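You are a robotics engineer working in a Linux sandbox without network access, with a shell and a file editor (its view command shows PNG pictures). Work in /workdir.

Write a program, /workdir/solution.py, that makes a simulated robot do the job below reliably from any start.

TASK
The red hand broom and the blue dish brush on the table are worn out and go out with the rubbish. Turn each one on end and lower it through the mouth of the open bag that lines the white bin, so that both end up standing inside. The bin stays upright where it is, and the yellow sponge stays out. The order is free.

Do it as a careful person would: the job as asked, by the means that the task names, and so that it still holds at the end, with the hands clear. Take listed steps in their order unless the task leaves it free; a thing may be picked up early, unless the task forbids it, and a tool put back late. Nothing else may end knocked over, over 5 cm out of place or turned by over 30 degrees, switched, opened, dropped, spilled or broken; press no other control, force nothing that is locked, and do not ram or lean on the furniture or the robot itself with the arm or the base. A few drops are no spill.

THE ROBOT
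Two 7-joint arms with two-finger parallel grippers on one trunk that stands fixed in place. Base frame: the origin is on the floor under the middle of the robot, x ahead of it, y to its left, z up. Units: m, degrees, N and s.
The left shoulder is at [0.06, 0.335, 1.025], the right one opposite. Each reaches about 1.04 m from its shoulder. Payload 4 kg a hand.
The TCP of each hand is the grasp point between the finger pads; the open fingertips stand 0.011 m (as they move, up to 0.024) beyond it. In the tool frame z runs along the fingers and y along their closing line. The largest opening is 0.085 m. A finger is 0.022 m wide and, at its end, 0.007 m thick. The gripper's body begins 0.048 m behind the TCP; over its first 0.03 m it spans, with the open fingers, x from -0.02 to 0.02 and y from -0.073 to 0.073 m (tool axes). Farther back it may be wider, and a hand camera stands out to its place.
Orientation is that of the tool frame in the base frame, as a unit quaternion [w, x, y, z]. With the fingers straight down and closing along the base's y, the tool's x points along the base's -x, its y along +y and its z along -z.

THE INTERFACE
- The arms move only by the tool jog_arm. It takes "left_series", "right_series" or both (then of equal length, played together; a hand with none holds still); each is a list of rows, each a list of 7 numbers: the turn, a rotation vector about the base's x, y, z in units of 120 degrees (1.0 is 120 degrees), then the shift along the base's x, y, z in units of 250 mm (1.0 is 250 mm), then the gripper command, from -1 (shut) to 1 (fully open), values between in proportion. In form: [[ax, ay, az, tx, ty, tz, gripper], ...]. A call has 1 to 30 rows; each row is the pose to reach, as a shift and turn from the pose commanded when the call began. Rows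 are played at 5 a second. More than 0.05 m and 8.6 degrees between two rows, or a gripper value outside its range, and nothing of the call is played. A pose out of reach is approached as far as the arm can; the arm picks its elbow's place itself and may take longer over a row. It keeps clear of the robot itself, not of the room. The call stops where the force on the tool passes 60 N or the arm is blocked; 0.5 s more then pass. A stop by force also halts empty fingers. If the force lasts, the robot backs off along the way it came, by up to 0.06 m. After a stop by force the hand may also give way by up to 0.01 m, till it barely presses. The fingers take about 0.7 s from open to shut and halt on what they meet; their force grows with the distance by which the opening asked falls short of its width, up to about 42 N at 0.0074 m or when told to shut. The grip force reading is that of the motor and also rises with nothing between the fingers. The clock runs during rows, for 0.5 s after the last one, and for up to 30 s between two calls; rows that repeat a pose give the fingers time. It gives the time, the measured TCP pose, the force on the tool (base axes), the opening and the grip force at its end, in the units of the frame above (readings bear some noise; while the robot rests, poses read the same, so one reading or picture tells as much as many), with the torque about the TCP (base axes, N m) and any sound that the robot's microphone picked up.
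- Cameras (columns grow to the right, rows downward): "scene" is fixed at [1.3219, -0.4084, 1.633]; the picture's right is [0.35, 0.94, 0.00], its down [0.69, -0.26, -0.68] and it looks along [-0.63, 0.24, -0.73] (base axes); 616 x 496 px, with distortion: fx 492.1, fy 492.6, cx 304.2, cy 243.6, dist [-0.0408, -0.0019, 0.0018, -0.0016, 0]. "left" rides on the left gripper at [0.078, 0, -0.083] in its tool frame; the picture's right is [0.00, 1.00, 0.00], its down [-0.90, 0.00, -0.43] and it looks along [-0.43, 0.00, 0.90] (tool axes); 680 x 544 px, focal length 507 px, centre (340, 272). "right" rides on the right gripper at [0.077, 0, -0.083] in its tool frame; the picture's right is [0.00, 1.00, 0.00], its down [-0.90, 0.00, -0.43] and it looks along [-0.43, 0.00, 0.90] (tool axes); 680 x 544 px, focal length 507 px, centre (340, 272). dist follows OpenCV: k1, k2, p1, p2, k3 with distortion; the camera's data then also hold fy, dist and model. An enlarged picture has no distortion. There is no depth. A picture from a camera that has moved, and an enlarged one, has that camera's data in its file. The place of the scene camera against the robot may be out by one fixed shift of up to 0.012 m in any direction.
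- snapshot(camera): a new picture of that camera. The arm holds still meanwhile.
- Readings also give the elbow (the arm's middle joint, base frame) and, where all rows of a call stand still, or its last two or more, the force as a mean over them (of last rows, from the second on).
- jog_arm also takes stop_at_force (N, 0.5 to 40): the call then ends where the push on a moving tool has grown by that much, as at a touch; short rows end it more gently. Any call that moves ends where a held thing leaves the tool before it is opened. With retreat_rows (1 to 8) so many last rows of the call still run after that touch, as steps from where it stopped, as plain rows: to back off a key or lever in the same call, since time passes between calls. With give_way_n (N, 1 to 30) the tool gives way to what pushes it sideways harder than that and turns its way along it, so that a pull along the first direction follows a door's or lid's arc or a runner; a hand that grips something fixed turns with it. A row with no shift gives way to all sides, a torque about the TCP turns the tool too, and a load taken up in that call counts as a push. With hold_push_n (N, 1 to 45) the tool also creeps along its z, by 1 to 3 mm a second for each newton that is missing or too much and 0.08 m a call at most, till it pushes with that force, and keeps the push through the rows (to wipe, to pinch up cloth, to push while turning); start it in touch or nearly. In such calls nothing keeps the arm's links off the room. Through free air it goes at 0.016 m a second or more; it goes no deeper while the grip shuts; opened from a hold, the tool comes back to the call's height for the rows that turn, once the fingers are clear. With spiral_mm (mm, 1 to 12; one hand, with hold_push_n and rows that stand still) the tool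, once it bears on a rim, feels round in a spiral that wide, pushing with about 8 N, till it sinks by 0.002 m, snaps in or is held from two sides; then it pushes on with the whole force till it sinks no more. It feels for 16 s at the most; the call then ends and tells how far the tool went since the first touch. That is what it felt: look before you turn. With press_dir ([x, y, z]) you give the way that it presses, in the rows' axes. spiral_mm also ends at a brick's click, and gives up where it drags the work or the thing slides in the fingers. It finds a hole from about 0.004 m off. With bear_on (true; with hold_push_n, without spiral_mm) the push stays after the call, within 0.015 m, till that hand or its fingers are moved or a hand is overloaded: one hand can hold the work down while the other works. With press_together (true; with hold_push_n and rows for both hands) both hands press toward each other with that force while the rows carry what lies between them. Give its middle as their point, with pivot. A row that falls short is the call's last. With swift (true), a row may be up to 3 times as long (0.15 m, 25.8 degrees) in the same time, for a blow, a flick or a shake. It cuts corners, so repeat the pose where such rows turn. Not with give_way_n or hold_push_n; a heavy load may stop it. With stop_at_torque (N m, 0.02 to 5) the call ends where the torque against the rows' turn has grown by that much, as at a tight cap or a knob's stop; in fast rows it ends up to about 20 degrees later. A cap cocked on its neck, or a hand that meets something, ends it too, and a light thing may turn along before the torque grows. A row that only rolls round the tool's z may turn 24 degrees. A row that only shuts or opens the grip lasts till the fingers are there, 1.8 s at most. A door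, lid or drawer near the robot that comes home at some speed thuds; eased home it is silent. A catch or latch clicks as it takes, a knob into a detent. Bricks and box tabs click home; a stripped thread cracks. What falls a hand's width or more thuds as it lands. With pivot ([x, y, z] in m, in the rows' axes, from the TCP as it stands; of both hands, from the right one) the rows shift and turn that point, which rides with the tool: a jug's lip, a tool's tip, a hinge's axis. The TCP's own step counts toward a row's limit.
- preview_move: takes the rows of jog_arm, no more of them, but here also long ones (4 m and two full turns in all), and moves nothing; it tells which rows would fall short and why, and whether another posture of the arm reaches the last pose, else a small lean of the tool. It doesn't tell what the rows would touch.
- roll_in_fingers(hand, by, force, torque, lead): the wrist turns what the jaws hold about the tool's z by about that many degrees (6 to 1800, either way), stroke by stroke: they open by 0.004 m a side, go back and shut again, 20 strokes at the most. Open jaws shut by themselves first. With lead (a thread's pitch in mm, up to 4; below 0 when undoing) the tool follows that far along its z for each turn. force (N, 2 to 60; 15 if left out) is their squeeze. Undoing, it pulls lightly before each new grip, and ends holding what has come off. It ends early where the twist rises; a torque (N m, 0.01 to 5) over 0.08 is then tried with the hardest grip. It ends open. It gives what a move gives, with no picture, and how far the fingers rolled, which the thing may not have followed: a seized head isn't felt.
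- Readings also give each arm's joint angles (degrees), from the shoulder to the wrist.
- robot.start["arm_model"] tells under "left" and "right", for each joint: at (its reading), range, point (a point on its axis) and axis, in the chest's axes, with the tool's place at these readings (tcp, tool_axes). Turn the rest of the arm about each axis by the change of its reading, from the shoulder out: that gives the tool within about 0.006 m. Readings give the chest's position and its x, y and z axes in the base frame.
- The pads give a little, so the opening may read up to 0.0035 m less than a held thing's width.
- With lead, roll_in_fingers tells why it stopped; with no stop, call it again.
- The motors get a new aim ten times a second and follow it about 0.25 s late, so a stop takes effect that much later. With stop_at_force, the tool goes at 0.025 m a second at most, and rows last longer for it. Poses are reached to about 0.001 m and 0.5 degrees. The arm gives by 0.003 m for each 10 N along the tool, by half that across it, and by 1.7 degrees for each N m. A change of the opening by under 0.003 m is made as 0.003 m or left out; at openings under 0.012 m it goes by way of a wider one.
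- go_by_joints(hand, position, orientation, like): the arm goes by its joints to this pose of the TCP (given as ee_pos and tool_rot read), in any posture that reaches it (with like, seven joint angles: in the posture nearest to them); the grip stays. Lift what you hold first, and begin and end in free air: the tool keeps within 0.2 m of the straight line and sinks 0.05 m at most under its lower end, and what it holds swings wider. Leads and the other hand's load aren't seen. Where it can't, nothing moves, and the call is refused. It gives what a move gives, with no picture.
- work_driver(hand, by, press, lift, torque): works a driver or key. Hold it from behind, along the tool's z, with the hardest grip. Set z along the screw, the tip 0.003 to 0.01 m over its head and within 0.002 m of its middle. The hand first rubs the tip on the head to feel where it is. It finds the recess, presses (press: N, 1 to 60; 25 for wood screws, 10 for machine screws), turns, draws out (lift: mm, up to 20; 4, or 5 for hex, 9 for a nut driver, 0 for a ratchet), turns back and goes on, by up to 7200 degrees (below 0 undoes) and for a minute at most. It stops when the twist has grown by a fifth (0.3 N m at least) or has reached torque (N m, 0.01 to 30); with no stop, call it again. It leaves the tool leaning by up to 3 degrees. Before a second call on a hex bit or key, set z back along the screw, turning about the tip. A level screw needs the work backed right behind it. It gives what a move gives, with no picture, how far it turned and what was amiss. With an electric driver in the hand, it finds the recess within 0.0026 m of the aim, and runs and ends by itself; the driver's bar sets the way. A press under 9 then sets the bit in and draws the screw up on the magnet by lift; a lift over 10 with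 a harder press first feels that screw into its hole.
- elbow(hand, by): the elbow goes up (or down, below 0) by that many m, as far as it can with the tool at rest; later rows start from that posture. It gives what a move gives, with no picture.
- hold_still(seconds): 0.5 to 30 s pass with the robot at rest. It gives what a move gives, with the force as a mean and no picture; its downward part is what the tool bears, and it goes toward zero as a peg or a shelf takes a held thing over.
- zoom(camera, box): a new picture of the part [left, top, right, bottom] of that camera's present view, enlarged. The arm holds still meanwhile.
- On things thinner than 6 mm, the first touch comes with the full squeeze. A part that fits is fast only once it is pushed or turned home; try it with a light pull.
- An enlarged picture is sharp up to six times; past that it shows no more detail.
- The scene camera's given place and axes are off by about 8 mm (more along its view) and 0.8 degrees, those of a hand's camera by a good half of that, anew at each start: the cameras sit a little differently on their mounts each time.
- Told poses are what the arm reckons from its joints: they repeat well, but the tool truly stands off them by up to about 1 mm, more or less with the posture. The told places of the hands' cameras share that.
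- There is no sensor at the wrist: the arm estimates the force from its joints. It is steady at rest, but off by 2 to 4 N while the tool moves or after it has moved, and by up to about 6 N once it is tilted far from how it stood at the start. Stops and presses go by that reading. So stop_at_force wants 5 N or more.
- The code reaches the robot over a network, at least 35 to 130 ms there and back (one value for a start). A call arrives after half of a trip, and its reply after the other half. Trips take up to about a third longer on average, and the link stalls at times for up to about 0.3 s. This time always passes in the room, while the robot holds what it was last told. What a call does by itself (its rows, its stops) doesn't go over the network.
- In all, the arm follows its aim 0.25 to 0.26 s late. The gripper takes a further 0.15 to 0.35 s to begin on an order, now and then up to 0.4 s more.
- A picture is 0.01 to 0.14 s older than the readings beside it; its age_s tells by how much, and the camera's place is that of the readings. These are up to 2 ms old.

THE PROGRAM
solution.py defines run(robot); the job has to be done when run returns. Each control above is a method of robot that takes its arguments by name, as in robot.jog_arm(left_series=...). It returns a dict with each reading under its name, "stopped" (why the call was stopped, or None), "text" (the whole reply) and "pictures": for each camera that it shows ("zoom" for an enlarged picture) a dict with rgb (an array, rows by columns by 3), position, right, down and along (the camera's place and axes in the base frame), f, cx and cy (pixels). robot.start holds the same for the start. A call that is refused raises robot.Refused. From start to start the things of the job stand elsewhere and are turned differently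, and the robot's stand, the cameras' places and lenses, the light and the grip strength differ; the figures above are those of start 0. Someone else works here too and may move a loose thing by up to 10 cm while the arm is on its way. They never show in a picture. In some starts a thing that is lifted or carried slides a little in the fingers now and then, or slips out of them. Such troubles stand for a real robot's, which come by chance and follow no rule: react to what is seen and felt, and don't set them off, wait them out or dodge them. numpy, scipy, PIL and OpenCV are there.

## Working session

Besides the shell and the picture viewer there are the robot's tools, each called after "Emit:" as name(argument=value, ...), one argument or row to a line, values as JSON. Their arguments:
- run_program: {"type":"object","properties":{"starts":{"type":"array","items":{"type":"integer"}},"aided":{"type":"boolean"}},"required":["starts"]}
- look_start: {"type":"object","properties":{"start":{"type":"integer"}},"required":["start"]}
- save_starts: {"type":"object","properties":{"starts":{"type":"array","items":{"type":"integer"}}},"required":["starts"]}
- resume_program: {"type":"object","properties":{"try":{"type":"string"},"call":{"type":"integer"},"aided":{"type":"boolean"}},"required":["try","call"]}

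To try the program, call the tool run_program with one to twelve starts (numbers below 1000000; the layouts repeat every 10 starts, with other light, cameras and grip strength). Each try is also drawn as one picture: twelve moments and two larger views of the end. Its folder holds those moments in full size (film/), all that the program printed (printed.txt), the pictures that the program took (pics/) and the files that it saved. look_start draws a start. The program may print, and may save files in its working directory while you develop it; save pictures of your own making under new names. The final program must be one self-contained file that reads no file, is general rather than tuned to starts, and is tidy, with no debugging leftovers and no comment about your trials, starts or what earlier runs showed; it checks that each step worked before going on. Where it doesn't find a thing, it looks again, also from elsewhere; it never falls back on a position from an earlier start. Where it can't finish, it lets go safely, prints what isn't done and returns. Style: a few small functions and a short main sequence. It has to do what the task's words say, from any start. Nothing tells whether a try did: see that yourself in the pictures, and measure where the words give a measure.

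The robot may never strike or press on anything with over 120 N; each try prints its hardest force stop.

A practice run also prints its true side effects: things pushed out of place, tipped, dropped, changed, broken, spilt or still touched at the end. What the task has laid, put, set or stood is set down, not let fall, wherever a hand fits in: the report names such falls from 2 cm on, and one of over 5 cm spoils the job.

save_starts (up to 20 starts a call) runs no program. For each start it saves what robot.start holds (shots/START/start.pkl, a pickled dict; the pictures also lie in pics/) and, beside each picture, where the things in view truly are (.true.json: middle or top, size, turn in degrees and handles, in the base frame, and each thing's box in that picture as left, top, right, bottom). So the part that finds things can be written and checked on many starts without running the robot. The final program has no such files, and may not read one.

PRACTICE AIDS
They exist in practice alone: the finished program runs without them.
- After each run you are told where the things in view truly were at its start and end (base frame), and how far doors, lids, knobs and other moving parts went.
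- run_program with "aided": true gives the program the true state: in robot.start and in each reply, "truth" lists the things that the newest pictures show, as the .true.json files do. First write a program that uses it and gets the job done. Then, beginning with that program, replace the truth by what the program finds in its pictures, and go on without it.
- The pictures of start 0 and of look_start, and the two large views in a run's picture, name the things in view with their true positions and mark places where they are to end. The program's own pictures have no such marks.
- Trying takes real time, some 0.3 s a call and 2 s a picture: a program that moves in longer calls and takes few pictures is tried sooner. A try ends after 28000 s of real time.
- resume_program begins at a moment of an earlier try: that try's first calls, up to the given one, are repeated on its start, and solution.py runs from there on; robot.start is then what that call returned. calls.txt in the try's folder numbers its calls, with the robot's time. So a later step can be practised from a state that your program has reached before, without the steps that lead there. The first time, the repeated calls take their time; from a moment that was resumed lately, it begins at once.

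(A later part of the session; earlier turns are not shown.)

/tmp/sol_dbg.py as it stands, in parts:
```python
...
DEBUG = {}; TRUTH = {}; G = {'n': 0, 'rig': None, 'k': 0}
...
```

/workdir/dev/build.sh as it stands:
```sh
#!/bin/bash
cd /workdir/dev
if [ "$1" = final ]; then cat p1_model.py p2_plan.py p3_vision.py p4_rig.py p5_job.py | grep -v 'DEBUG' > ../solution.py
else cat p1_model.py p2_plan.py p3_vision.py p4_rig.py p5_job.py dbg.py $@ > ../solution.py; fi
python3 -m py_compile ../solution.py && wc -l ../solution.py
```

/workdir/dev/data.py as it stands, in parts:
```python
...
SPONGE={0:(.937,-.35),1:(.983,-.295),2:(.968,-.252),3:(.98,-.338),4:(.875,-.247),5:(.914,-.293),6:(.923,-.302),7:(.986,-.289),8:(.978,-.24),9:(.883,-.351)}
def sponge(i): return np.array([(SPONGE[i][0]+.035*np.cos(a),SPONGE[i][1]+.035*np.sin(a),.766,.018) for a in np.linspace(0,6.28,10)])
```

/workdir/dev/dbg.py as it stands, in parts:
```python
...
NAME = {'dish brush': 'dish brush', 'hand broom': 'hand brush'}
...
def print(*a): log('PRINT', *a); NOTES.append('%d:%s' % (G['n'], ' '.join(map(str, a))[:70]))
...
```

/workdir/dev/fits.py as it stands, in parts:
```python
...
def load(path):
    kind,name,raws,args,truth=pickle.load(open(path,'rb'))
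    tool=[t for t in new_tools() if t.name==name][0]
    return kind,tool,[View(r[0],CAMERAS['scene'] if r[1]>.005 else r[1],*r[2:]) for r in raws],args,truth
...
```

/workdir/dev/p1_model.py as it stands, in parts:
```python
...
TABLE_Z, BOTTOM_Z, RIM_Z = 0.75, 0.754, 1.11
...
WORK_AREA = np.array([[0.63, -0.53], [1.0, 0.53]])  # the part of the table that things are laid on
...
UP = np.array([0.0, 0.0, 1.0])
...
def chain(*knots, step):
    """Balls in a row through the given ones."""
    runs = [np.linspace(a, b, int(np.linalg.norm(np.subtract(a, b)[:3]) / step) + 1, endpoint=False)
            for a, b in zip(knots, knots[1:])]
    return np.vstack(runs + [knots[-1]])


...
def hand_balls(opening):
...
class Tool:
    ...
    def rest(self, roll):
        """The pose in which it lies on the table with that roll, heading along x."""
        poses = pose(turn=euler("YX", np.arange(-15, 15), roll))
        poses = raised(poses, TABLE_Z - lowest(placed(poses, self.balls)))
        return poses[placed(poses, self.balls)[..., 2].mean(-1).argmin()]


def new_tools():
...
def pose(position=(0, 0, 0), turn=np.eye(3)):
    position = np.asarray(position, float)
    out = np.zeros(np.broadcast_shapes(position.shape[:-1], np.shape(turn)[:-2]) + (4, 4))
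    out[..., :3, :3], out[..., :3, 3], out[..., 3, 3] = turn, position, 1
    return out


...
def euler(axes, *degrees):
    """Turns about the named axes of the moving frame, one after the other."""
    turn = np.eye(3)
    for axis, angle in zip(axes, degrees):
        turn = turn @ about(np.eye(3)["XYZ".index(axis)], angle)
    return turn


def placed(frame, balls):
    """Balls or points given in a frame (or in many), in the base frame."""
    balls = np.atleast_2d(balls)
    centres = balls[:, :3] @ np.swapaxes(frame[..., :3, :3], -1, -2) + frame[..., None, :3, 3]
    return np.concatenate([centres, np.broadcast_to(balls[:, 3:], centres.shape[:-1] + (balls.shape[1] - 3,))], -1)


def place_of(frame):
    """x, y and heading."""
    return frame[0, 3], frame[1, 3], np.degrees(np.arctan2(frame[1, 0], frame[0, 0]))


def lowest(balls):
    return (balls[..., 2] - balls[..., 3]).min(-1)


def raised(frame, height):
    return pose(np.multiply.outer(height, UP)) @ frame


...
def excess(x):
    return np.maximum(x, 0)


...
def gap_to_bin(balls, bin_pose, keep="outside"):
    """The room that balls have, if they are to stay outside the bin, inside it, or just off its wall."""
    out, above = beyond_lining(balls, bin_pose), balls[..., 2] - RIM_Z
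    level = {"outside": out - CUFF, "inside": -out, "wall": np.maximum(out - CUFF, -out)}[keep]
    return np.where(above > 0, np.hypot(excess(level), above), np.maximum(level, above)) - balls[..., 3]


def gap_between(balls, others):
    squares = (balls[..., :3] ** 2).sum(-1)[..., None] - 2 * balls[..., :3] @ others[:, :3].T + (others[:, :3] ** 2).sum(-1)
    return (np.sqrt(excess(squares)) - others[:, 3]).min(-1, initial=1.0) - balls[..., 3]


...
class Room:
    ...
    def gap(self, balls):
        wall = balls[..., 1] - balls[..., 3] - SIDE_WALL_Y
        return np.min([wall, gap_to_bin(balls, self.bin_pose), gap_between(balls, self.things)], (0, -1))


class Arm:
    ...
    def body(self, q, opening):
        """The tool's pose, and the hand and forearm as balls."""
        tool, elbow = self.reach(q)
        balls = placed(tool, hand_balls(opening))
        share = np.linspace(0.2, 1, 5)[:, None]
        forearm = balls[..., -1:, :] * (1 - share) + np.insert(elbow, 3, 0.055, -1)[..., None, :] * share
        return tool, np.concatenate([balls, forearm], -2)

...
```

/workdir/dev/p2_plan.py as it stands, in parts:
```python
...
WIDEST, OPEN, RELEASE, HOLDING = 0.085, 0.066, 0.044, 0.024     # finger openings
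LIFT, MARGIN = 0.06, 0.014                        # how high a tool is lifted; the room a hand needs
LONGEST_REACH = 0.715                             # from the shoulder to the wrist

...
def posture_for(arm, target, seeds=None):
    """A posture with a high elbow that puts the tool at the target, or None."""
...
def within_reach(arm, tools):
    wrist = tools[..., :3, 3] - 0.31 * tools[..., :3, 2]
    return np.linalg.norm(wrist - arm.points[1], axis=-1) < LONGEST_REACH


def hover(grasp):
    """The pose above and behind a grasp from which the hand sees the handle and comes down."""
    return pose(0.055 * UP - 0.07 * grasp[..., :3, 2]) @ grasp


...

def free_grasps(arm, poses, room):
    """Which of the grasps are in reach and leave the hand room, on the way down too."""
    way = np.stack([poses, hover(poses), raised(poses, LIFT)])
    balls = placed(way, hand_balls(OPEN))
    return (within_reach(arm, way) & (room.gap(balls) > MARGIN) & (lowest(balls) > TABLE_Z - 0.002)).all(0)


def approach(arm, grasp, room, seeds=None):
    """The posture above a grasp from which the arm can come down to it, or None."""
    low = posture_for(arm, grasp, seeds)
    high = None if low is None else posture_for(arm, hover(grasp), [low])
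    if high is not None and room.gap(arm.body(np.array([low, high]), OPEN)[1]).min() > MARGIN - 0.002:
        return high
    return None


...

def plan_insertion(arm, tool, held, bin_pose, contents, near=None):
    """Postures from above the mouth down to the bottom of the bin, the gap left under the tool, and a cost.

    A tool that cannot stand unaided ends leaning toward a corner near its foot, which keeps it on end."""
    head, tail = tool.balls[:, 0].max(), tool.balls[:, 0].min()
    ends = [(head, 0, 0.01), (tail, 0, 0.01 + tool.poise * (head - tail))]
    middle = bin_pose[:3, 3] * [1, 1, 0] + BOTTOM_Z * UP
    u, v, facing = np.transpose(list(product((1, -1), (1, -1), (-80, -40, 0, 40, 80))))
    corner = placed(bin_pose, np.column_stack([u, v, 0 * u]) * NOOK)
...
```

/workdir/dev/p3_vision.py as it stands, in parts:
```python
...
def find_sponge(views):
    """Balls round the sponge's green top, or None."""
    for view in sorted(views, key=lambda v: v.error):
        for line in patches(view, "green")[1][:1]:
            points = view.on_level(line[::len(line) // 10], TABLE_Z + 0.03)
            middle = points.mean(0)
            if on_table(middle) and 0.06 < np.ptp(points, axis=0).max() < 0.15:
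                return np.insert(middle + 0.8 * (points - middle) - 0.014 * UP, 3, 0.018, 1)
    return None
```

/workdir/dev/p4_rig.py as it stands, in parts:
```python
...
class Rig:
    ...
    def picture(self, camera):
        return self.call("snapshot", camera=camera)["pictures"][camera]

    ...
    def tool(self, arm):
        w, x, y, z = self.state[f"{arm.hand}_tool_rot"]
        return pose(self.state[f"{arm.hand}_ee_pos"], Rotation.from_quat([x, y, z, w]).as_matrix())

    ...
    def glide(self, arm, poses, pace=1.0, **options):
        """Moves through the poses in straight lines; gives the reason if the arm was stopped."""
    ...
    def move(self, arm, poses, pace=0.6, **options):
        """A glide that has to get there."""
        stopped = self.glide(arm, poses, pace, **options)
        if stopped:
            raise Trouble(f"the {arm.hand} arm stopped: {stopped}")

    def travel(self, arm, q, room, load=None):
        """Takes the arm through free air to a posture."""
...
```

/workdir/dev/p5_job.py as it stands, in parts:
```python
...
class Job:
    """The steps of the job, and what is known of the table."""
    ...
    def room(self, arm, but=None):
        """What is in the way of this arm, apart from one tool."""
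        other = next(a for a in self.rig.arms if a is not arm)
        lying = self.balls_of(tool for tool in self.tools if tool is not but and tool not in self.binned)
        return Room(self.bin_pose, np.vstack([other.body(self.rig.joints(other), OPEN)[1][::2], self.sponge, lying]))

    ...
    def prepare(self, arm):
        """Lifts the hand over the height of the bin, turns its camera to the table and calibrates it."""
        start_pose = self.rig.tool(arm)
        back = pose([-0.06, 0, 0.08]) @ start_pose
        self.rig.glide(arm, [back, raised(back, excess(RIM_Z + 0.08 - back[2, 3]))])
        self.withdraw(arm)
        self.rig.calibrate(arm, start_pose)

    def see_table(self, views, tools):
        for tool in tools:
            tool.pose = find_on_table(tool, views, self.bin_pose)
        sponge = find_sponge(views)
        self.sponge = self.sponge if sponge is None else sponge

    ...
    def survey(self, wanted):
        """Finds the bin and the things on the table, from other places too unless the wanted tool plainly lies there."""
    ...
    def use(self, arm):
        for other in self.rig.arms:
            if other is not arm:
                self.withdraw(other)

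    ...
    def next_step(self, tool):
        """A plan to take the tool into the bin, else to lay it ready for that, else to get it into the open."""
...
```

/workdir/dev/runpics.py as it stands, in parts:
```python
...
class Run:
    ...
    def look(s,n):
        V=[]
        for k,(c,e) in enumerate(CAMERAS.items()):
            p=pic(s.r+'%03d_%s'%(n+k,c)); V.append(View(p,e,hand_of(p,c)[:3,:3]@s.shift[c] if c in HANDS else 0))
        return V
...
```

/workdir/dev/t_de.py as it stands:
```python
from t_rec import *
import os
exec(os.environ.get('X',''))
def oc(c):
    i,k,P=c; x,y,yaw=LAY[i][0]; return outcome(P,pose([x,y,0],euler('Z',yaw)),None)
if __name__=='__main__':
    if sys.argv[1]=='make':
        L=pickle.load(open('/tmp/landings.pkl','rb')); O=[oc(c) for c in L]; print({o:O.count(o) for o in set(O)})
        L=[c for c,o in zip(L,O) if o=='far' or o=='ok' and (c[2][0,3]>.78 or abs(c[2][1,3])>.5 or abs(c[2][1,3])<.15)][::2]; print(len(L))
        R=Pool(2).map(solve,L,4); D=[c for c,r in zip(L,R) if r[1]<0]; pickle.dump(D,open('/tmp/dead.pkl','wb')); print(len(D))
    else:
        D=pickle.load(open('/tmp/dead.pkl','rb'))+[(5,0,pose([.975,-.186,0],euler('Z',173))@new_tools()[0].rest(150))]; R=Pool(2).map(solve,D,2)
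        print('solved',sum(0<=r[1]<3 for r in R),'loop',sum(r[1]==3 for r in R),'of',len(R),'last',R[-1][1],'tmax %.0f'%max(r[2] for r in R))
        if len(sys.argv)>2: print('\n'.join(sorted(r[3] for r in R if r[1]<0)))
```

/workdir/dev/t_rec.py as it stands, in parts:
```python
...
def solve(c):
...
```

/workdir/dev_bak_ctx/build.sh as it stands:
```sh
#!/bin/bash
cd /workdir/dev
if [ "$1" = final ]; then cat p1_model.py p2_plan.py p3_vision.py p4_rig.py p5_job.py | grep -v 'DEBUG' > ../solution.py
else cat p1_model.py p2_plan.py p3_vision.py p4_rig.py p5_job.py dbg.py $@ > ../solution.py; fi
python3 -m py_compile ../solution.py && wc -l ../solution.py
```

```bash
cd /workdir/dev; export OMP_NUM_THREADS=1 OPENBLAS_NUM_THREADS=1
python3 - <<'E'
s=open('t_de.py').read()
s=s.replace("exec(os.environ.get('X',''))","import t_rec,t_plan\nfor M in (t_rec,t_plan): exec(os.environ.get('X',''),M.__dict__)")
open('t_de.py','w').write(s)
E
python3 t_de.py t v | cut -c1-90; X="LONGEST_REACH=.73" python3 t_de.py t;  X="MARGIN=.004" python3 t_de.py t; X="sponge=lambda i:np.zeros((0,4))" python3 t_de.py t
```

```text
solved 0 loop 0 of 74 last -1 tmax 1
L0 dish far [ 0.984 -0.621  0.765] yaw 73 tilt 160 slope 6 near 0.250
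L0 dish far [ 0.986 -0.612  0.765] yaw 134 tilt 160 slope 6 near 0.201
L0 dish far [ 1.009 -0.611  0.765] yaw 127 tilt 160 slope 6 near 0.214
L0 dish far [ 1.026 -0.244  0.765] yaw -2 tilt 160 slope 6 near 0.088
L0 dish far [ 1.068 -0.316  0.765] yaw 104 tilt 160 slope 6 near 0.206
L0 dish far [ 1.116 -0.571  0.765] yaw 154 tilt 160 slope 6 near 0.265
L0 dish far [ 1.3   -0.033  0.77 ] yaw -41 tilt 0 slope -0 near 0.451
L0 dish ok [ 0.8   -0.611  0.765] yaw 87 tilt 160 slope 6 near 0.134
L0 dish ok [ 0.802 -0.471  0.765] yaw -48 tilt 160 slope 6 near 0.017
L0 dish ok [ 0.856 -0.633  0.765] yaw 82 tilt 160 slope 6 near 0.173
L0 dish ok [ 0.901 -0.639  0.765] yaw 112 tilt 160 slope 6 near 0.183
L0 hand far [1.016 0.156 0.768] yaw -154 tilt 90 slope 0 near 0.268
L0 hand ok [ 0.773 -0.023  0.781] yaw 56 tilt 177 slope -3 near 0.025
L0 hand ok [ 0.793 -0.036  0.768] yaw 56 tilt 90 slope 0 near 0.029
L0 hand ok [0.919 0.002 0.768] yaw 129 tilt 90 slope 0 near 0.166
L1 dish far [ 0.924 -0.292  0.77 ] yaw -75 tilt 0 slope -0 near 0.080
L1 dish far [ 0.956 -0.258  0.765] yaw -142 tilt 160 slope 6 near 0.170
L1 dish far [ 1.02  -0.189  0.765] yaw -148 tilt 160 slope 6 near 0.138
L1 dish ok [ 0.896 -0.306  0.765] yaw -95 tilt 160 slope 6 near 0.095
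L1 dish ok [ 0.898 -0.281  0.765] yaw 116 tilt 162 slope 6 near 0.074
L3 hand far [0.922 0.276 0.781] yaw -171 tilt 177 slope -3 near 0.041
L3 hand ok [0.797 0.28  0.781] yaw 2 tilt 177 slope -3 near 0.059
L3 hand ok [0.843 0.27  0.781] yaw -173 tilt 177 slope -3 near 0.037
L3 hand ok [0.857 0.483 0.768] yaw -95 tilt 93 slope 0 near 0.145
L3 hand ok [0.868 0.467 0.768] yaw -101 tilt 90 slope 0 near 0.133
L3 hand ok [0.873 0.446 0.768] yaw -104 tilt 90 slope 0 near 0.114
L3 hand ok [0.886 0.18  0.781] yaw 88 tilt 177 slope -3 near 0.057
L3 hand ok [0.898 0.455 0.768] yaw -103 tilt 90 slope 0 near 0.131
L4 hand far [ 0.948 -0.09   0.768] yaw 171 tilt 90 slope 0 near 0.068
L4 hand far [0.965 0.002 0.768] yaw 100 tilt 90 slope 0 near 0.198
L4 hand far [0.981 0.119 0.768] yaw -164 tilt 90 slope 0 near 0.148
L4 hand far [0.988 0.085 0.768] yaw 126 tilt 90 slope 0 near 0.229
L4 hand far [0.997 0.078 0.768] yaw 90 tilt 90 slope 0 near 0.255
L4 hand far [1.017 0.095 0.768] yaw 171 tilt 90 slope 0 near 0.186
L4 hand far [1.033 0.114 0.768] yaw 171 tilt 90 slope 0 near 0.207
L4 hand far [1.043 0.075 0.768] yaw -178 tilt 90 slope 0 near 0.193
L4 hand far [1.056 0.12  0.768] yaw 174 tilt 93 slope 0 near 0.223
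L4 hand far [1.099 0.121 0.768] yaw -176 tilt 90 slope 0 near 0.262
L4 hand ok [0.828 0.145 0.768] yaw -22 tilt 93 slope 0 near 0.064
L5 dish far [ 0.975 -0.186  0.764] yaw 173 tilt 149 slope 6 near 0.056
L6 dish far [ 0.961 -0.266  0.77 ] yaw -119 tilt 0 slope -0 near 0.191
L6 dish far [ 0.962 -0.376  0.765] yaw 92 tilt 160 slope 6 near 0.210
L6 dish ok [ 0.817 -0.186  0.765] yaw -33 tilt 160 slope 6 near 0.027
L6 dish ok [ 0.849 -0.309  0.765] yaw -106 tilt 160 slope 6 near 0.114
L6 dish ok [ 0.9   -0.284  0.765] yaw -140 tilt 160 slope 6 near 0.189
L6 dish ok [ 0.91  -0.234  0.765] yaw 132 tilt 160 slope 6 near 0.049
L8 dish ok [ 0.9   -0.263  0.765] yaw 128 tilt 160 slope 6 near 0.141
L8 dish ok [ 0.92  -0.197  0.765] yaw 153 tilt 160 slope 6 near 0.103
L9 dish far [ 0.923 -0.035  0.765] yaw -120 tilt 160 slope 6 near 0.097
L9 dish far [ 0.937 -0.229  0.765] yaw 131 tilt 160 slope 6 near 0.102
L9 dish far [ 0.941 -0.293  0.767] yaw 123 tilt 102 slope 5 near 0.135
L9 dish far [ 0.984 -0.119  0.765] yaw 174 tilt 160 slope 6 near 0.107
L9 dish far [ 1.002 -0.064  0.765] yaw 151 tilt 160 slope 6 near 0.135
L9 dish far [ 1.002 -0.076  0.765] yaw -176 tilt 160 slope 6 near 0.123
L9 dish far [ 1.036 -0.102  0.765] yaw -179 tilt 160 slope 6 near 0.158
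L9 dish far [ 1.039 -0.184  0.765] yaw -165 tilt 160 slope 6 near 0.186
L9 dish far [ 1.059 -0.204  0.765] yaw -180 tilt 160 slope 6 near 0.201
L9 dish far [ 1.201 -0.169  0.765] yaw -179 tilt 160 slope 6 near 0.330
L9 dish ok [ 0.815 -0.101  0.765] yaw 77 tilt 160 slope 6 near 0.042
L9 dish ok [ 0.816 -0.275  0.765] yaw 87 tilt 160 slope 6 near 0.056
L9 dish ok [ 0.835 -0.313  0.765] yaw 123 tilt 160 slope 6 near 0.076
L9 dish ok [ 0.839 -0.324  0.765] yaw 128 tilt 160 slope 6 near 0.090
L9 dish ok [ 0.841 -0.344  0.765] yaw 125 tilt 160 slope 6 near 0.107
L9 dish ok [ 0.848 -0.288  0.765] yaw 97 tilt 160 slope 6 near 0.081
L9 dish ok [ 0.852 -0.315  0.765] yaw 132 tilt 160 slope 6 near 0.089
L9 dish ok [ 0.854 -0.29   0.765] yaw 113 tilt 160 slope 6 near 0.072
L9 dish ok [ 0.855 -0.289  0.765] yaw 127 tilt 160 slope 6 near 0.065
L9 dish ok [ 0.859 -0.348  0.765] yaw 104 tilt 160 slope 6 near 0.122
L9 dish ok [ 0.863 -0.039  0.765] yaw -100 tilt 160 slope 6 near 0.068
L9 dish ok [ 0.871 -0.301  0.765] yaw 130 tilt 160 slope 6 near 0.085
L9 dish ok [ 0.873 -0.265  0.765] yaw 114 tilt 160 slope 6 near 0.068
L9 dish ok [ 0.875 -0.249  0.765] yaw 102 tilt 160 slope 6 near 0.082
L9 dish ok [ 0.902 -0.265  0.765] yaw 131 tilt 160 slope 6 near 0.083
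L9 dish ok [ 0.916 -0.31   0.765] yaw 111 tilt 160 slope 6 near 0.131
solved 0 loop 0 of 74 last -1 tmax 1
solved 0 loop 0 of 74 last -1 tmax 1
solved 24 loop 0 of 74 last -1 tmax 2
```

```bash
cd /workdir/dev; cat x_where.py; head -12 sim.py; grep -n "jog_arm\|go_by" ../runs/040_start55/calls.txt | tail -5; ls ../runs/041*; cat ../runs/041*/printed.txt | head
```

```text
def run(robot):
    st=robot.start
    for h in HANDS: _print(h,st[h+'_ee_pos'],Rotation.from_quat(np.roll(st[h+'_tool_rot'],-1)).as_matrix().T.round(2).tolist(),st[h+'_grip_width'])
    for i in range(2):
        s=robot.snapshot(camera='scene'); _print([(x['name'],x['centre'],x['yaw'],x['tilt']) for x in s['truth'] if 'brush' in x['name']]); robot.hold_still(seconds=1)
from fits import *
import mujoco
def geoms(name,bristle_density):
    cap=lambda a,b,r:'<geom type="capsule" fromto="%g %g %g %g %g %g" size="%g" density="900"/>'%(*a,*b,r)
    if name=='dish':
        k=[(-.116,0,-.011),(-.05,0,-.004),(0,0,.006),(.05,0,.014),(.09,0,.012)]
        return ''.join(cap(a,b,r) for a,b,r in zip(k,k[1:],(.0095,.009,.007,.007)))+'<geom type="cylinder" pos=".1 0 .012" size=".022 .0072" density="900"/><geom type="cylinder" pos=".1 0 -.0075" size=".025 .012" density="%g"/>'%bristle_density
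    return cap((-.131,0,.028),(-.01,0,.021),.0105)+'<geom type="box" pos=".06 0 .015" size=".081 .017 .008" density="900"/><geom type="box" pos=".062 0 -.016" size=".078 .018 .023" density="%g"/>'%bristle_density
def world(name,B=None,mu=.6,bd=250,solref='0.02 1',extra='',roll=.0001,dim=3,binmu=None):
    walls=''
    if B is not None:
        a=np.degrees(np.arctan(.028/.356)); w=''
697:697 1434.1 s jog_arm
698:698 1437.2 s jog_arm
699:699 1439.0 s jog_arm
703:703 1443.9 s jog_arm
704:704 1446.4 s jog_arm
calls.txt
film
film.png
pics
printed.txt
solution.py
{'left_ee_pos': [0.788, 0.3717, 0.8145], 'left_tool_rot': [-0.078, 0.754, -0.65, 0.065], 'left_wrist_force': [0.5, 0.6, 1.0], 'left_torque': [-0.09, 0.12, 0.21], 'left_grip_width': 0.066, 'left_gripper_force': 0.0, 'left_joint angles': [-1.8, 61.9, 2.9, 47.7, -1.5, 58.9, 85.0], 'left_elbow': [0.431, 0.3471, 1.223], "left joints allow a turn about the tool's z of": [100.0, -280.0], 'truth': [{'name': 'hand brush', 'centre': [0.814, 0.423, 0.768], 'size': [0.284, 0.036, 0.078], 'yaw': 101.0, 'tilt': 90, 'foot_top_z': [0.75, 0.786], 'handles': [[0.806, 0.335, 0.768]]}, {'name': 'dish brush', 'centre': [0.864, 0.092, 0.864], 'size': [0.25, 0.05, 0.039], 'yaw': -162.0, 'tilt': 113, 'foot_top_z': [0.74, 0.989], 'handles': [[0.886, 0.102, 0.925]]}, {'name': 'rubbish bin', 'centre': [0.825, 0.001, 0.93], 'size': [0.27, 0.2, 0.36], 'yaw': 90.0, 'tilt': 0, 'foot_top_z': [0.75, 1.11]}]}
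time_s: 925.6
left_ee_pos: [0.7885, 0.3715, 0.815]
left_tool_rot: [-0.078, 0.754, -0.649, 0.065]
left_wrist_force: [0.5, 0.8, 0.8]
left_mean force: [0.52, 0.75, 0.92]
left_torque: [-0.11, 0.11, 0.21]
left_grip_width: 0.0
left_gripper_force: 21.7
left_joint angles: [-1.8, 61.8, 2.9, 47.7, -1.5, 58.9, 85.0]
```

```bash
cd /workdir/dev; export OMP_NUM_THREADS=1 OPENBLAS_NUM_THREADS=1
python3 - <<'E'
s=open('p2_plan.py').read()
s=s.replace("LONGEST_REACH = 0.715 ","LONGEST_REACH = 0.725 ")
s=s.replace('''def free_grasps(arm, poses, room):
    """Which of the grasps are in reach and leave the hand room, on the way down too."""
    way = np.stack([poses, hover(poses), raised(poses, LIFT)])
    balls = placed(way, hand_balls(OPEN))''','''def free_grasps(arm, poses, room, opening=OPEN):
    """Which of the grasps are in reach and leave the hand room, on the way down too."""
    way = np.stack([poses, hover(poses), raised(poses, LIFT)])
    balls = placed(way, hand_balls(opening))''')
s=s.replace('''def approach(arm, grasp, room, seeds=None):
    """The posture above a grasp from which the arm can come down to it, or None."""
    low = posture_for(arm, grasp, seeds)''','''def approach(arm, grasp, room, opening=OPEN):
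    """The posture above a grasp from which the arm can come down to it, or None."""
    low = posture_for(arm, grasp)''')
s=s.replace("room.gap(arm.body(np.array([low, high]), OPEN)[1])","room.gap(arm.body(np.array([low, high]), opening)[1])")
s=s.replace('''def plan_insertion(''','''def plan_raking(arm, tool, room):
    """A stroke of the shut fingertips that catches the tool from behind and draws it toward the open table.

    Gives the poses where it begins and ends and the posture above the first, or None."""
    balls, fingers = placed(tool.pose, tool.balls), hand_balls(0)
    line = placed(tool.pose, chain(*tool.ribs[0][:1], tool.holds[0] + (0,), tool.ribs[-1][-1], step=0.025))[1:]
    spot, heading, pitch, behind = np.transpose(list(product(range(len(line)), range(-90, 91, 10), (32, 42, 55, 70), (0.035, 0.05, 0.07))))
    spot, ahead, turn = line[spot.astype(int), :3], euler("Z", heading)[..., 0], euler("ZYZ", heading, 90 + pitch, 180)
    starts = pose(spot + behind[:, None] * ahead, turn)
    starts = raised(starts, TABLE_Z + 0.004 - lowest(placed(starts, fingers)))
    ends = pose(-(behind[:, None] + 0.08) * ahead) @ starts
    crossing = np.abs(np.sin(np.radians(heading - place_of(tool.pose)[2])))
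    good = (gap_between(placed(starts, fingers), balls).min(-1) > 0.006) & (crossing > 0.4) & (spot[:, 2] < TABLE_Z + 0.05)
    good &= free_grasps(arm, starts, room, 0) & free_grasps(arm, ends, room, 0) & (ends[:, 0, 3] > WORK_AREA[0, 0])
    drawn = placed(pose(-0.1 * ahead) @ tool.pose, tool.balls)
    cost = np.linalg.norm(spot - 0.1 * ahead - [0.7, 0.36 * arm.side, TABLE_Z], axis=-1) + 2 * excess(0.02 - room.gap(drawn))
    cost += 0.6 * np.linalg.norm(spot - tool.pose[:3, 3], axis=-1) - 0.08 * crossing + behind
    for i in np.flatnonzero(good)[np.argsort(cost[good])][:40]:
        q = approach(arm, starts[i], room, 0)
        if q is not None and approach(arm, ends[i], room, 0) is not None:
            DEBUG.update(rake=(spot[i], heading[i], pitch[i], behind[i]))
            return starts[i], ends[i], q
    return None


def plan_insertion(''')
open('p2_plan.py','w').write(s)
E
grep -n "approach(" p*.py
cat > t_rake.py <<'E'
from t_rec import *
def push(tool,P,start,end):
    """quasi-static point push, sticking contact"""
    d=(end-start)[:3,3]; L=np.linalg.norm(d); d/=L; P=P.copy()
    for s in np.arange(0,L,.002):
        f=placed(pose(s*d)@start,hand_balls(0)); b=placed(P,tool.balls); G=np.linalg.norm(f[:,None,:3]-b[None,:,:3],axis=-1)-f[:,None,3]-b[None,:,3]
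        if G.min()<.004:
            i,j=np.unravel_index(G.argmin(),G.shape); c=placed(P,(.02,0,0))[0]; r=(b[j,:3]-c)[:2]; rho=.075
            t=np.array([-r[1],r[0]]); Fv=np.linalg.solve(np.eye(2)+np.outer(t,t)/rho**2,.002*d[:2]); w=t@Fv/rho**2
            P=pose(c+[*Fv,0],euler('Z',np.degrees(w)))@pose(-c)@P
    return P
def solve2(c):
    i,k,P=c; P0=P; x,y,yaw=LAY[i][0]; job.i=i; job.bin_pose=B=pose([x,y,0],euler('Z',yaw)); job.sponge=sponge(i); job.tools=new_tools(); tool=job.tools[k]
    tool.pose=P; hist=[]; t=time.time()
    if gap_between(placed(P,tool.balls),job.sponge).min()<0: return 'sponge',''
    for n in range(5):
        try: plan=job.next_step(tool); hist.append('grasp'); break
        except DeadEnd: pass
        for arm in sorted(job.rig.arms,key=lambda a:a.side*(y-tool.pose[1,3])):
            plan=plan_raking(arm,tool,job.room(arm,tool))
            if plan: break
        if not plan: hist.append('dead'); break
        tool.pose=push(tool,tool.pose,*plan[:2]); hist.append('%s h%d p%d b%.0f ->%s %.0f sp %.0f bin %.0f'%(arm.hand[0],*DEBUG['rake'][1:3],DEBUG['rake'][3]*1000,tool.pose[:2,3].round(2),place_of(tool.pose)[2],1000*gap_between(placed(tool.pose,tool.balls),job.sponge).min(),1000*gap_to_bin(placed(tool.pose,tool.balls),B).min()))
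    return (hist[-1] if hist[-1] in('grasp','dead') else 'loop')+str(len(hist)-1),'L%d %s %s %.0f: '%(i,tool.name[:4],P0[:2,3],place_of(P0)[2])+' | '.join(hist)+' t%.0f'%(time.time()-t)
if __name__=='__main__':
    D=pickle.load(open('/tmp/dead.pkl','rb'))+[(5,0,pose([.975,-.186,0],euler('Z',173))@new_tools()[0].rest(150))]; R=Pool(2).map(solve2,D,2)
    O=[r[0] for r in R]; print({o:O.count(o) for o in sorted(set(O))})
    if len(sys.argv)>1: print('\n'.join(r[1][:230] for r in sorted(R) if r[1]))
E
python3 t_rake.py v
```

```text
p2_plan.py:93:def approach(arm, grasp, room, opening=OPEN):
p2_plan.py:113:        q = approach(arm, grasp, room)
p2_plan.py:149:            q = approach(arm, grasp, room) if len(targets) else None
p2_plan.py:151:                q_new = approach(arm, target, room)
p2_plan.py:175:        q = approach(arm, starts[i], room, 0)
p2_plan.py:176:        if q is not None and approach(arm, ends[i], room, 0) is not None:
{'dead0': 31, 'grasp0': 3, 'grasp1': 19, 'sponge': 21}
L0 dish [ 0.984 -0.621] 73: dead t1
L0 dish [ 0.986 -0.612] 134: dead t2
L0 dish [ 1.009 -0.611] 127: dead t2
L0 dish [ 1.026 -0.244] -2: dead t1
L0 dish [ 1.068 -0.316] 104: dead t1
L0 dish [ 1.116 -0.571] 154: dead t1
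L0 dish [ 1.3   -0.033] -41: dead t2
L0 hand [0.919 0.002] 129: dead t2
L0 hand [1.016 0.156] -154: dead t2
L3 hand [0.797 0.28 ] 2: dead t2
L3 hand [0.886 0.18 ] 88: dead t2
L3 hand [0.922 0.276] -171: dead t2
L4 hand [ 0.948 -0.09 ] 171: dead t2
L4 hand [0.965 0.002] 100: dead t2
L4 hand [0.981 0.119] -164: dead t2
L4 hand [0.988 0.085] 126: dead t2
L4 hand [0.997 0.078] 90: dead t2
L4 hand [1.017 0.095] 171: dead t2
L4 hand [1.033 0.114] 171: dead t2
L4 hand [1.043 0.075] -178: dead t2
L4 hand [1.056 0.12 ] 174: dead t2
L4 hand [1.099 0.121] -176: dead t2
L9 dish [ 0.815 -0.101] 77: dead t2
L9 dish [ 0.923 -0.035] -120: dead t2
L9 dish [ 0.984 -0.119] 174: dead t2
L9 dish [ 1.002 -0.064] 151: dead t1
L9 dish [ 1.002 -0.076] -176: dead t2
L9 dish [ 1.036 -0.102] -179: dead t2
L9 dish [ 1.039 -0.184] -165: dead t2
L9 dish [ 1.059 -0.204] -180: dead t2
L9 dish [ 1.201 -0.169] -179: dead t1
L0 hand [ 0.793 -0.036] 56: grasp t0
L3 hand [0.857 0.483] -95: grasp t0
L5 dish [ 0.975 -0.186] 173: grasp t1
L0 dish [ 0.8   -0.611] 87: r h-40 p32 b50 ->[ 0.72 -0.53] 79 sp 147 bin 36 | grasp t2
L0 dish [ 0.802 -0.471] -48: r h10 p32 b35 ->[ 0.69 -0.49] -34 sp 175 bin 82 | grasp t1
L0 dish [ 0.856 -0.633] 82: r h-30 p55 b35 ->[ 0.78 -0.58] 96 sp 144 bin 82 | grasp t2
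L0 dish [ 0.901 -0.639] 112: r h-30 p42 b50 ->[ 0.8  -0.58] 97 sp 123 bin 81 | grasp t2
L0 hand [ 0.773 -0.023] 56: l h-40 p55 b70 ->[0.67 0.07] 66 sp 380 bin 116 | grasp t1
L1 dish [ 0.896 -0.306] -95: r h-10 p55 b70 ->[ 0.84 -0.31] -145 sp 10 bin 131 | grasp t2
L1 dish [ 0.898 -0.281] 116: r h40 p42 b35 ->[ 0.83 -0.34] 122 sp 92 bin 115 | grasp t2
L3 hand [0.843 0.27 ] -173: l h-40 p42 b50 ->[0.75 0.35] -155 sp 648 bin 49 | grasp t2
L3 hand [0.868 0.467] -101: l h30 p55 b70 ->[0.75 0.4 ] -99 sp 580 bin 26 | grasp t2
L3 hand [0.873 0.446] -104: l h20 p55 b50 ->[0.77 0.41] -85 sp 579 bin 38 | grasp t2
L3 hand [0.898 0.455] -103: l h20 p55 b50 ->[0.79 0.41] -85 sp 580 bin 45 | grasp t2
L4 hand [0.828 0.145] -22: l h-70 p55 b50 ->[0.8  0.25] -44 sp 338 bin 147 | grasp t1
L6 dish [ 0.849 -0.309] -106: r h-10 p70 b50 ->[ 0.78 -0.32] -146 sp 1 bin 141 | grasp t2
L8 dish [ 0.9   -0.263] 128: r h30 p55 b50 ->[ 0.83 -0.27] 170 sp 2 bin 182 | grasp t2
L9 dish [ 0.816 -0.275] 87: r h30 p70 b35 ->[ 0.73 -0.32] 72 sp 91 bin 43 | grasp t2
L9 dish [ 0.863 -0.039] -100: l h-50 p42 b50 ->[0.82 0.05] -73 sp 237 bin 43 | grasp t1
L9 dish [ 0.902 -0.265] 131: r h30 p55 b35 ->[ 0.82 -0.31] 117 sp -19 bin 44 | grasp t2
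L9 dish [ 0.937 -0.229] 131: r h20 p42 b35 ->[ 0.84 -0.26] 112 sp -16 bin 23 | grasp t2
L9 dish [ 0.941 -0.293] 123: r h10 p55 b35 ->[ 0.84 -0.31] 129 sp -19 bin 48 | grasp t2
```

```bash
cd /workdir/dev; export OMP_NUM_THREADS=1 OPENBLAS_NUM_THREADS=1
sed -i 's/(32, 42, 55, 70), (0.035, 0.05, 0.07))))/(32, 42, 55, 70), (0.025, 0.035, 0.05, 0.07, 0.095))))/' p2_plan.py
sed -i 's/,.766,.018)/,.770,.01)/' data.py; sed -i 's/- 0.014 \* UP, 3, 0.018, 1)/- 0.01 * UP, 3, 0.01, 1)/' p3_vision.py; grep -n "0.01 \* UP" p3_vision.py; python3 t_rake.py v | grep -v "grasp t"; grep -n "^LAY" -A4 data.py | cut -c1-600
```

```text
251:                return np.insert(middle + 0.8 * (points - middle) - 0.01 * UP, 3, 0.01, 1)
{'dead0': 31, 'grasp0': 9, 'grasp1': 16, 'sponge': 18}
L0 dish [ 0.984 -0.621] 73: dead t2
L0 dish [ 0.986 -0.612] 134: dead t2
L0 dish [ 1.009 -0.611] 127: dead t2
L0 dish [ 1.026 -0.244] -2: dead t2
L0 dish [ 1.068 -0.316] 104: dead t2
L0 dish [ 1.116 -0.571] 154: dead t2
L0 dish [ 1.3   -0.033] -41: dead t2
L0 hand [1.016 0.156] -154: dead t2
L1 dish [ 1.02  -0.189] -148: dead t2
L3 hand [0.797 0.28 ] 2: dead t2
L3 hand [0.886 0.18 ] 88: dead t2
L3 hand [0.922 0.276] -171: dead t2
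L4 hand [ 0.948 -0.09 ] 171: dead t2
L4 hand [0.965 0.002] 100: dead t2
L4 hand [0.981 0.119] -164: dead t2
L4 hand [0.988 0.085] 126: dead t2
L4 hand [0.997 0.078] 90: dead t2
L4 hand [1.017 0.095] 171: dead t2
L4 hand [1.033 0.114] 171: dead t2
L4 hand [1.043 0.075] -178: dead t2
L4 hand [1.056 0.12 ] 174: dead t2
L4 hand [1.099 0.121] -176: dead t2
L9 dish [ 0.815 -0.101] 77: dead t2
L9 dish [ 0.923 -0.035] -120: dead t2
L9 dish [ 0.984 -0.119] 174: dead t2
L9 dish [ 1.002 -0.064] 151: dead t2
L9 dish [ 1.002 -0.076] -176: dead t2
L9 dish [ 1.036 -0.102] -179: dead t2
L9 dish [ 1.039 -0.184] -165: dead t2
L9 dish [ 1.059 -0.204] -180: dead t2
L9 dish [ 1.201 -0.169] -179: dead t2
3:LAY={0:((.75,-.261,88),(.679,.07,58),(.70,-.542,-34)),1:((.825,0,90),(.715,.399,18),(.772,-.419,-2)),2:((.812,.079,-5),(.67,.431,-107),(.75,-.147,178)),3:((.715,.143,180),(.741,.443,-30),(.731,-.364,-5)),4:((.655,-.001,115),(.686,.455,116),(.702,-.308,-14)),5:((.732,-.069,173),(.757,.546,-88),(.67,-.459,100)),6:((.775,0,90),(.669,.596,-116),(.735,-.418,-38)),7:((.825,0,90),(.886,.31,-93),(.801,-.3,-87)),8:((.793,.034,3),(.726,.385,-30),(.752,-.209,-164)),9:((.663,-.079,176),(.77,.186,116),(.634,-.408,31))}
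4-LOOK={int(p.split('start')[1].split('/')[0]):p for p in glob.glob('/workdir/runs/0*_start*/look.pkl')}
5-def look(s):
6-    d=pickle.load(open(LOOK[s],'rb')); return d['start'],[v['pictures'][c] for v,c in zip(d['views'],('left','right','scene'))]
7-def tile(ims,cols,scale=1,out='/tmp/m.png'):
```

```bash
cd /workdir/dev; export OMP_NUM_THREADS=1 OPENBLAS_NUM_THREADS=1
cat > t_rake2.py <<'E'
from t_rake import *
import inspect
src=open('p2_plan.py').read(); a=src.index('def plan_raking'); b=src.index('def plan_insertion'); f=src[a:b]
f=f.replace("    good &= free","    print(arm.hand,'clear',good.sum(),'start reach',(good&within_reach(arm,starts)).sum(),'start',(good&free_grasps(arm,starts,room,0)).sum(),'end',(good&free_grasps(arm,starts,room,0)&free_grasps(arm,ends,room,0)).sum())\n    good &= free").replace("        if q is not None and","        print('   ',heading[i],pitch[i],behind[i],starts[i][:3,3],q is not None,end=';')\n        if q is not None and").replace('[:40]','[:6]')
exec(f)
for i,k,(x,y),yaw,roll in((3,1,(.797,.28),2,180),(3,1,(.922,.276),-171,180),(9,0,(.815,-.101),77,150),(9,0,(.923,-.035),-120,150),(1,0,(1.02,-.189),-148,150)):
    bx,by,byaw=LAY[i][0]; job.i=i; job.bin_pose=pose([bx,by,0],euler('Z',byaw)); job.sponge=sponge(i); job.tools=new_tools(); tool=job.tools[k]; tool.pose=pose([x,y,0],euler('Z',yaw))@tool.rest(roll); print('\n==',i,x,y)
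    for arm in job.rig.arms: plan_raking(arm,tool,job.room(arm,tool))
E
python3 t_rake2.py
```

```text
== 3 0.797 0.28
left clear 691 start reach 463 start 0 end 0
right clear 691 start reach 41 start 0 end 0

== 3 0.922 0.276
left clear 910 start reach 6 start 0 end 0
right clear 910 start reach 0 start 0 end 0

== 9 0.815 -0.101
left clear 1267 start reach 161 start 0 end 0
right clear 1267 start reach 710 start 0 end 0

== 9 0.923 -0.035
left clear 1283 start reach 0 start 0 end 0
right clear 1283 start reach 26 start 0 end 0

== 1 1.02 -0.189
left clear 1396 start reach 0 start 0 end 0
right clear 1396 start reach 1 start 0 end 0
```

```bash
cd /workdir/dev; export OMP_NUM_THREADS=1 OPENBLAS_NUM_THREADS=1
cat > x_drag.py <<'E'

def run(robot):
    G['aided']=True
    for t in robot.start.get('truth', []):
        if 'centre' in t: TRUTH[t['name']] = dict(t, at=0)
    job=Job(robot); rig=job.rig
    for arm in rig.arms: job.prepare(arm)
    job.survey(job.tools[0]); fingers=hand_balls(0)
    def tr(tool): t=TRUTH[NAME[tool.name]]; return t['centre'],t['yaw'],t['tilt']
    for k,x,heading,pitch,way,push in ((0,0.0,0,45,90,6),(0,.097,20,35,-20,6),(0,-.08,-30,60,180,8),(0,0.06,30,45,-90,8),(1,0.06,0,45,90,6),(1,-.08,-30,40,180,8),(1,0.12,0,60,-60,8)):
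        tool=job.tools[k]; arm=rig.arms[1-k]; job.use(arm)
        try:
            def start():
                b=placed(tool.pose,tool.balls); near=b[np.abs(tool.balls[:,0]-x)<.02]; top=near[near[:,2]+near[:,3]>(near[:,2]+near[:,3]).max()-.004].mean(0)
                turn=euler('ZYZ',heading,90+pitch,180); return pose(top[:3]+(top[3]+.0035)*UP-turn@[-.008,0,.02],turn)
            q=approach(arm,start(),job.room(arm,tool),0)
            if q is None: _print('no approach',k,x); continue
            rig.fingers(arm,OPEN); rig.travel(arm,q,job.room(arm)); job.see_table(rig.look(),[tool]); before=tr(tool); S=start(); rig.fingers(arm,0)
            rig.move(arm,[raised(S,.02)]); st=rig.glide(arm,[raised(S,-.03)],stop_at_force=5); z=rig.tool(arm)[2,3]-S[2,3]
            d=.1*euler('Z',way)[:,0]
            st2=rig.glide(arm,[pose(d)@rig.tool(arm)],.3,hold_push_n=push,press_dir=[0,0,-1]); F=rig.state[arm.hand+'_wrist_force']; z2=rig.tool(arm)[2,3]-S[2,3]; rig.picture('scene')
            rig.glide(arm,[hover(rig.tool(arm))],.6); rig.fingers(arm,OPEN); job.see_table(rig.look(),[tool])
            _print(tool.name,x,'pull',d[:2],'touch dz %.3f end dz %.3f'%(z,z2),st and st[:20],st2,F,before,'->',tr(tool))
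            if tool.pose is None: job.survey(tool)
        except Trouble as e: _print('trouble',e)
E
./build.sh x_drag.py
```

```text
1214 ../solution.py
```

Emit:
run_program(
  starts=[1],
  aided=true,
)

```text
start 1: the program ran to its end; ended at 199 s after 133 calls; force stops 0; side effects: none; picture: runs/042_start1/film.png
truly, at the start (base frame, m): hand brush middle [0.715, 0.399, 0.789], turned 18.0 degrees; dish brush middle [0.772, -0.419, 0.77], turned -2.0 degrees
truly, at the end (base frame, m): hand brush middle [0.67, 0.426, 0.768], turned -3.0 degrees; dish brush middle [0.771, -0.456, 0.77], turned -40.0 degrees; rubbish bin middle [0.825, 0.0, 0.93], turned 90.0 degrees
dish brush 0.0 pull [0.  0.1] touch dz -0.001 end dz -0.004 stopped in row 2 (ri None [2.3, -2.1, 4.8] ([0.772, -0.419, 0.77], -2.0, 0) -> ([0.783, -0.331, 0.77], -52.0, 0)
dish brush 0.097 pull [ 0.094 -0.034] touch dz -0.004 end dz -0.005 stopped in row 2 (ri None [-0.8, -0.3, 6.4] ([0.783, -0.331, 0.77], -52.0, 0) -> ([0.864, -0.367, 0.77], -51.0, 0)
dish brush -0.08 pull [-0.1  0. ] touch dz -0.002 end dz -0.002 stopped in row 2 (ri None [2.9, -0.6, 4.8] ([0.864, -0.367, 0.77], -51.0, 0) -> ([0.777, -0.357, 0.77], -39.0, 0)
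dish brush 0.06 pull [ 0.  -0.1] touch dz -0.001 end dz -0.001 stopped in row 2 (ri None [1.4, 1.1, 8.6] ([0.777, -0.357, 0.77], -39.0, 0) -> ([0.771, -0.456, 0.77], -40.0, 0)
hand broom 0.06 pull [0.  0.1] touch dz 0.001 end dz -0.023 stopped in row 2 (le fell short by 0.023 m and 0 degrees [0.0, 0.6, 0.8] ([0.715, 0.399, 0.789], 18.0, 0) -> ([0.716, 0.418, 0.768], 13.0, 90)
hand broom -0.08 pull [-0.1  0. ] touch dz 0.012 end dz -0.001 stopped in row 1 (le None [0.5, -0.7, 0.6] ([0.716, 0.418, 0.768], 13.0, 90) -> ([0.635, 0.429, 0.768], 18.0, 90)
hand broom 0.12 pull [ 0.05  -0.087] touch dz 0.002 end dz -0.011 stopped in row 2 (le None [-1.5, 1.9, 6.7] ([0.635, 0.429, 0.768], 18.0, 90) -> ([0.67, 0.426, 0.768], -3.0, 90)
```

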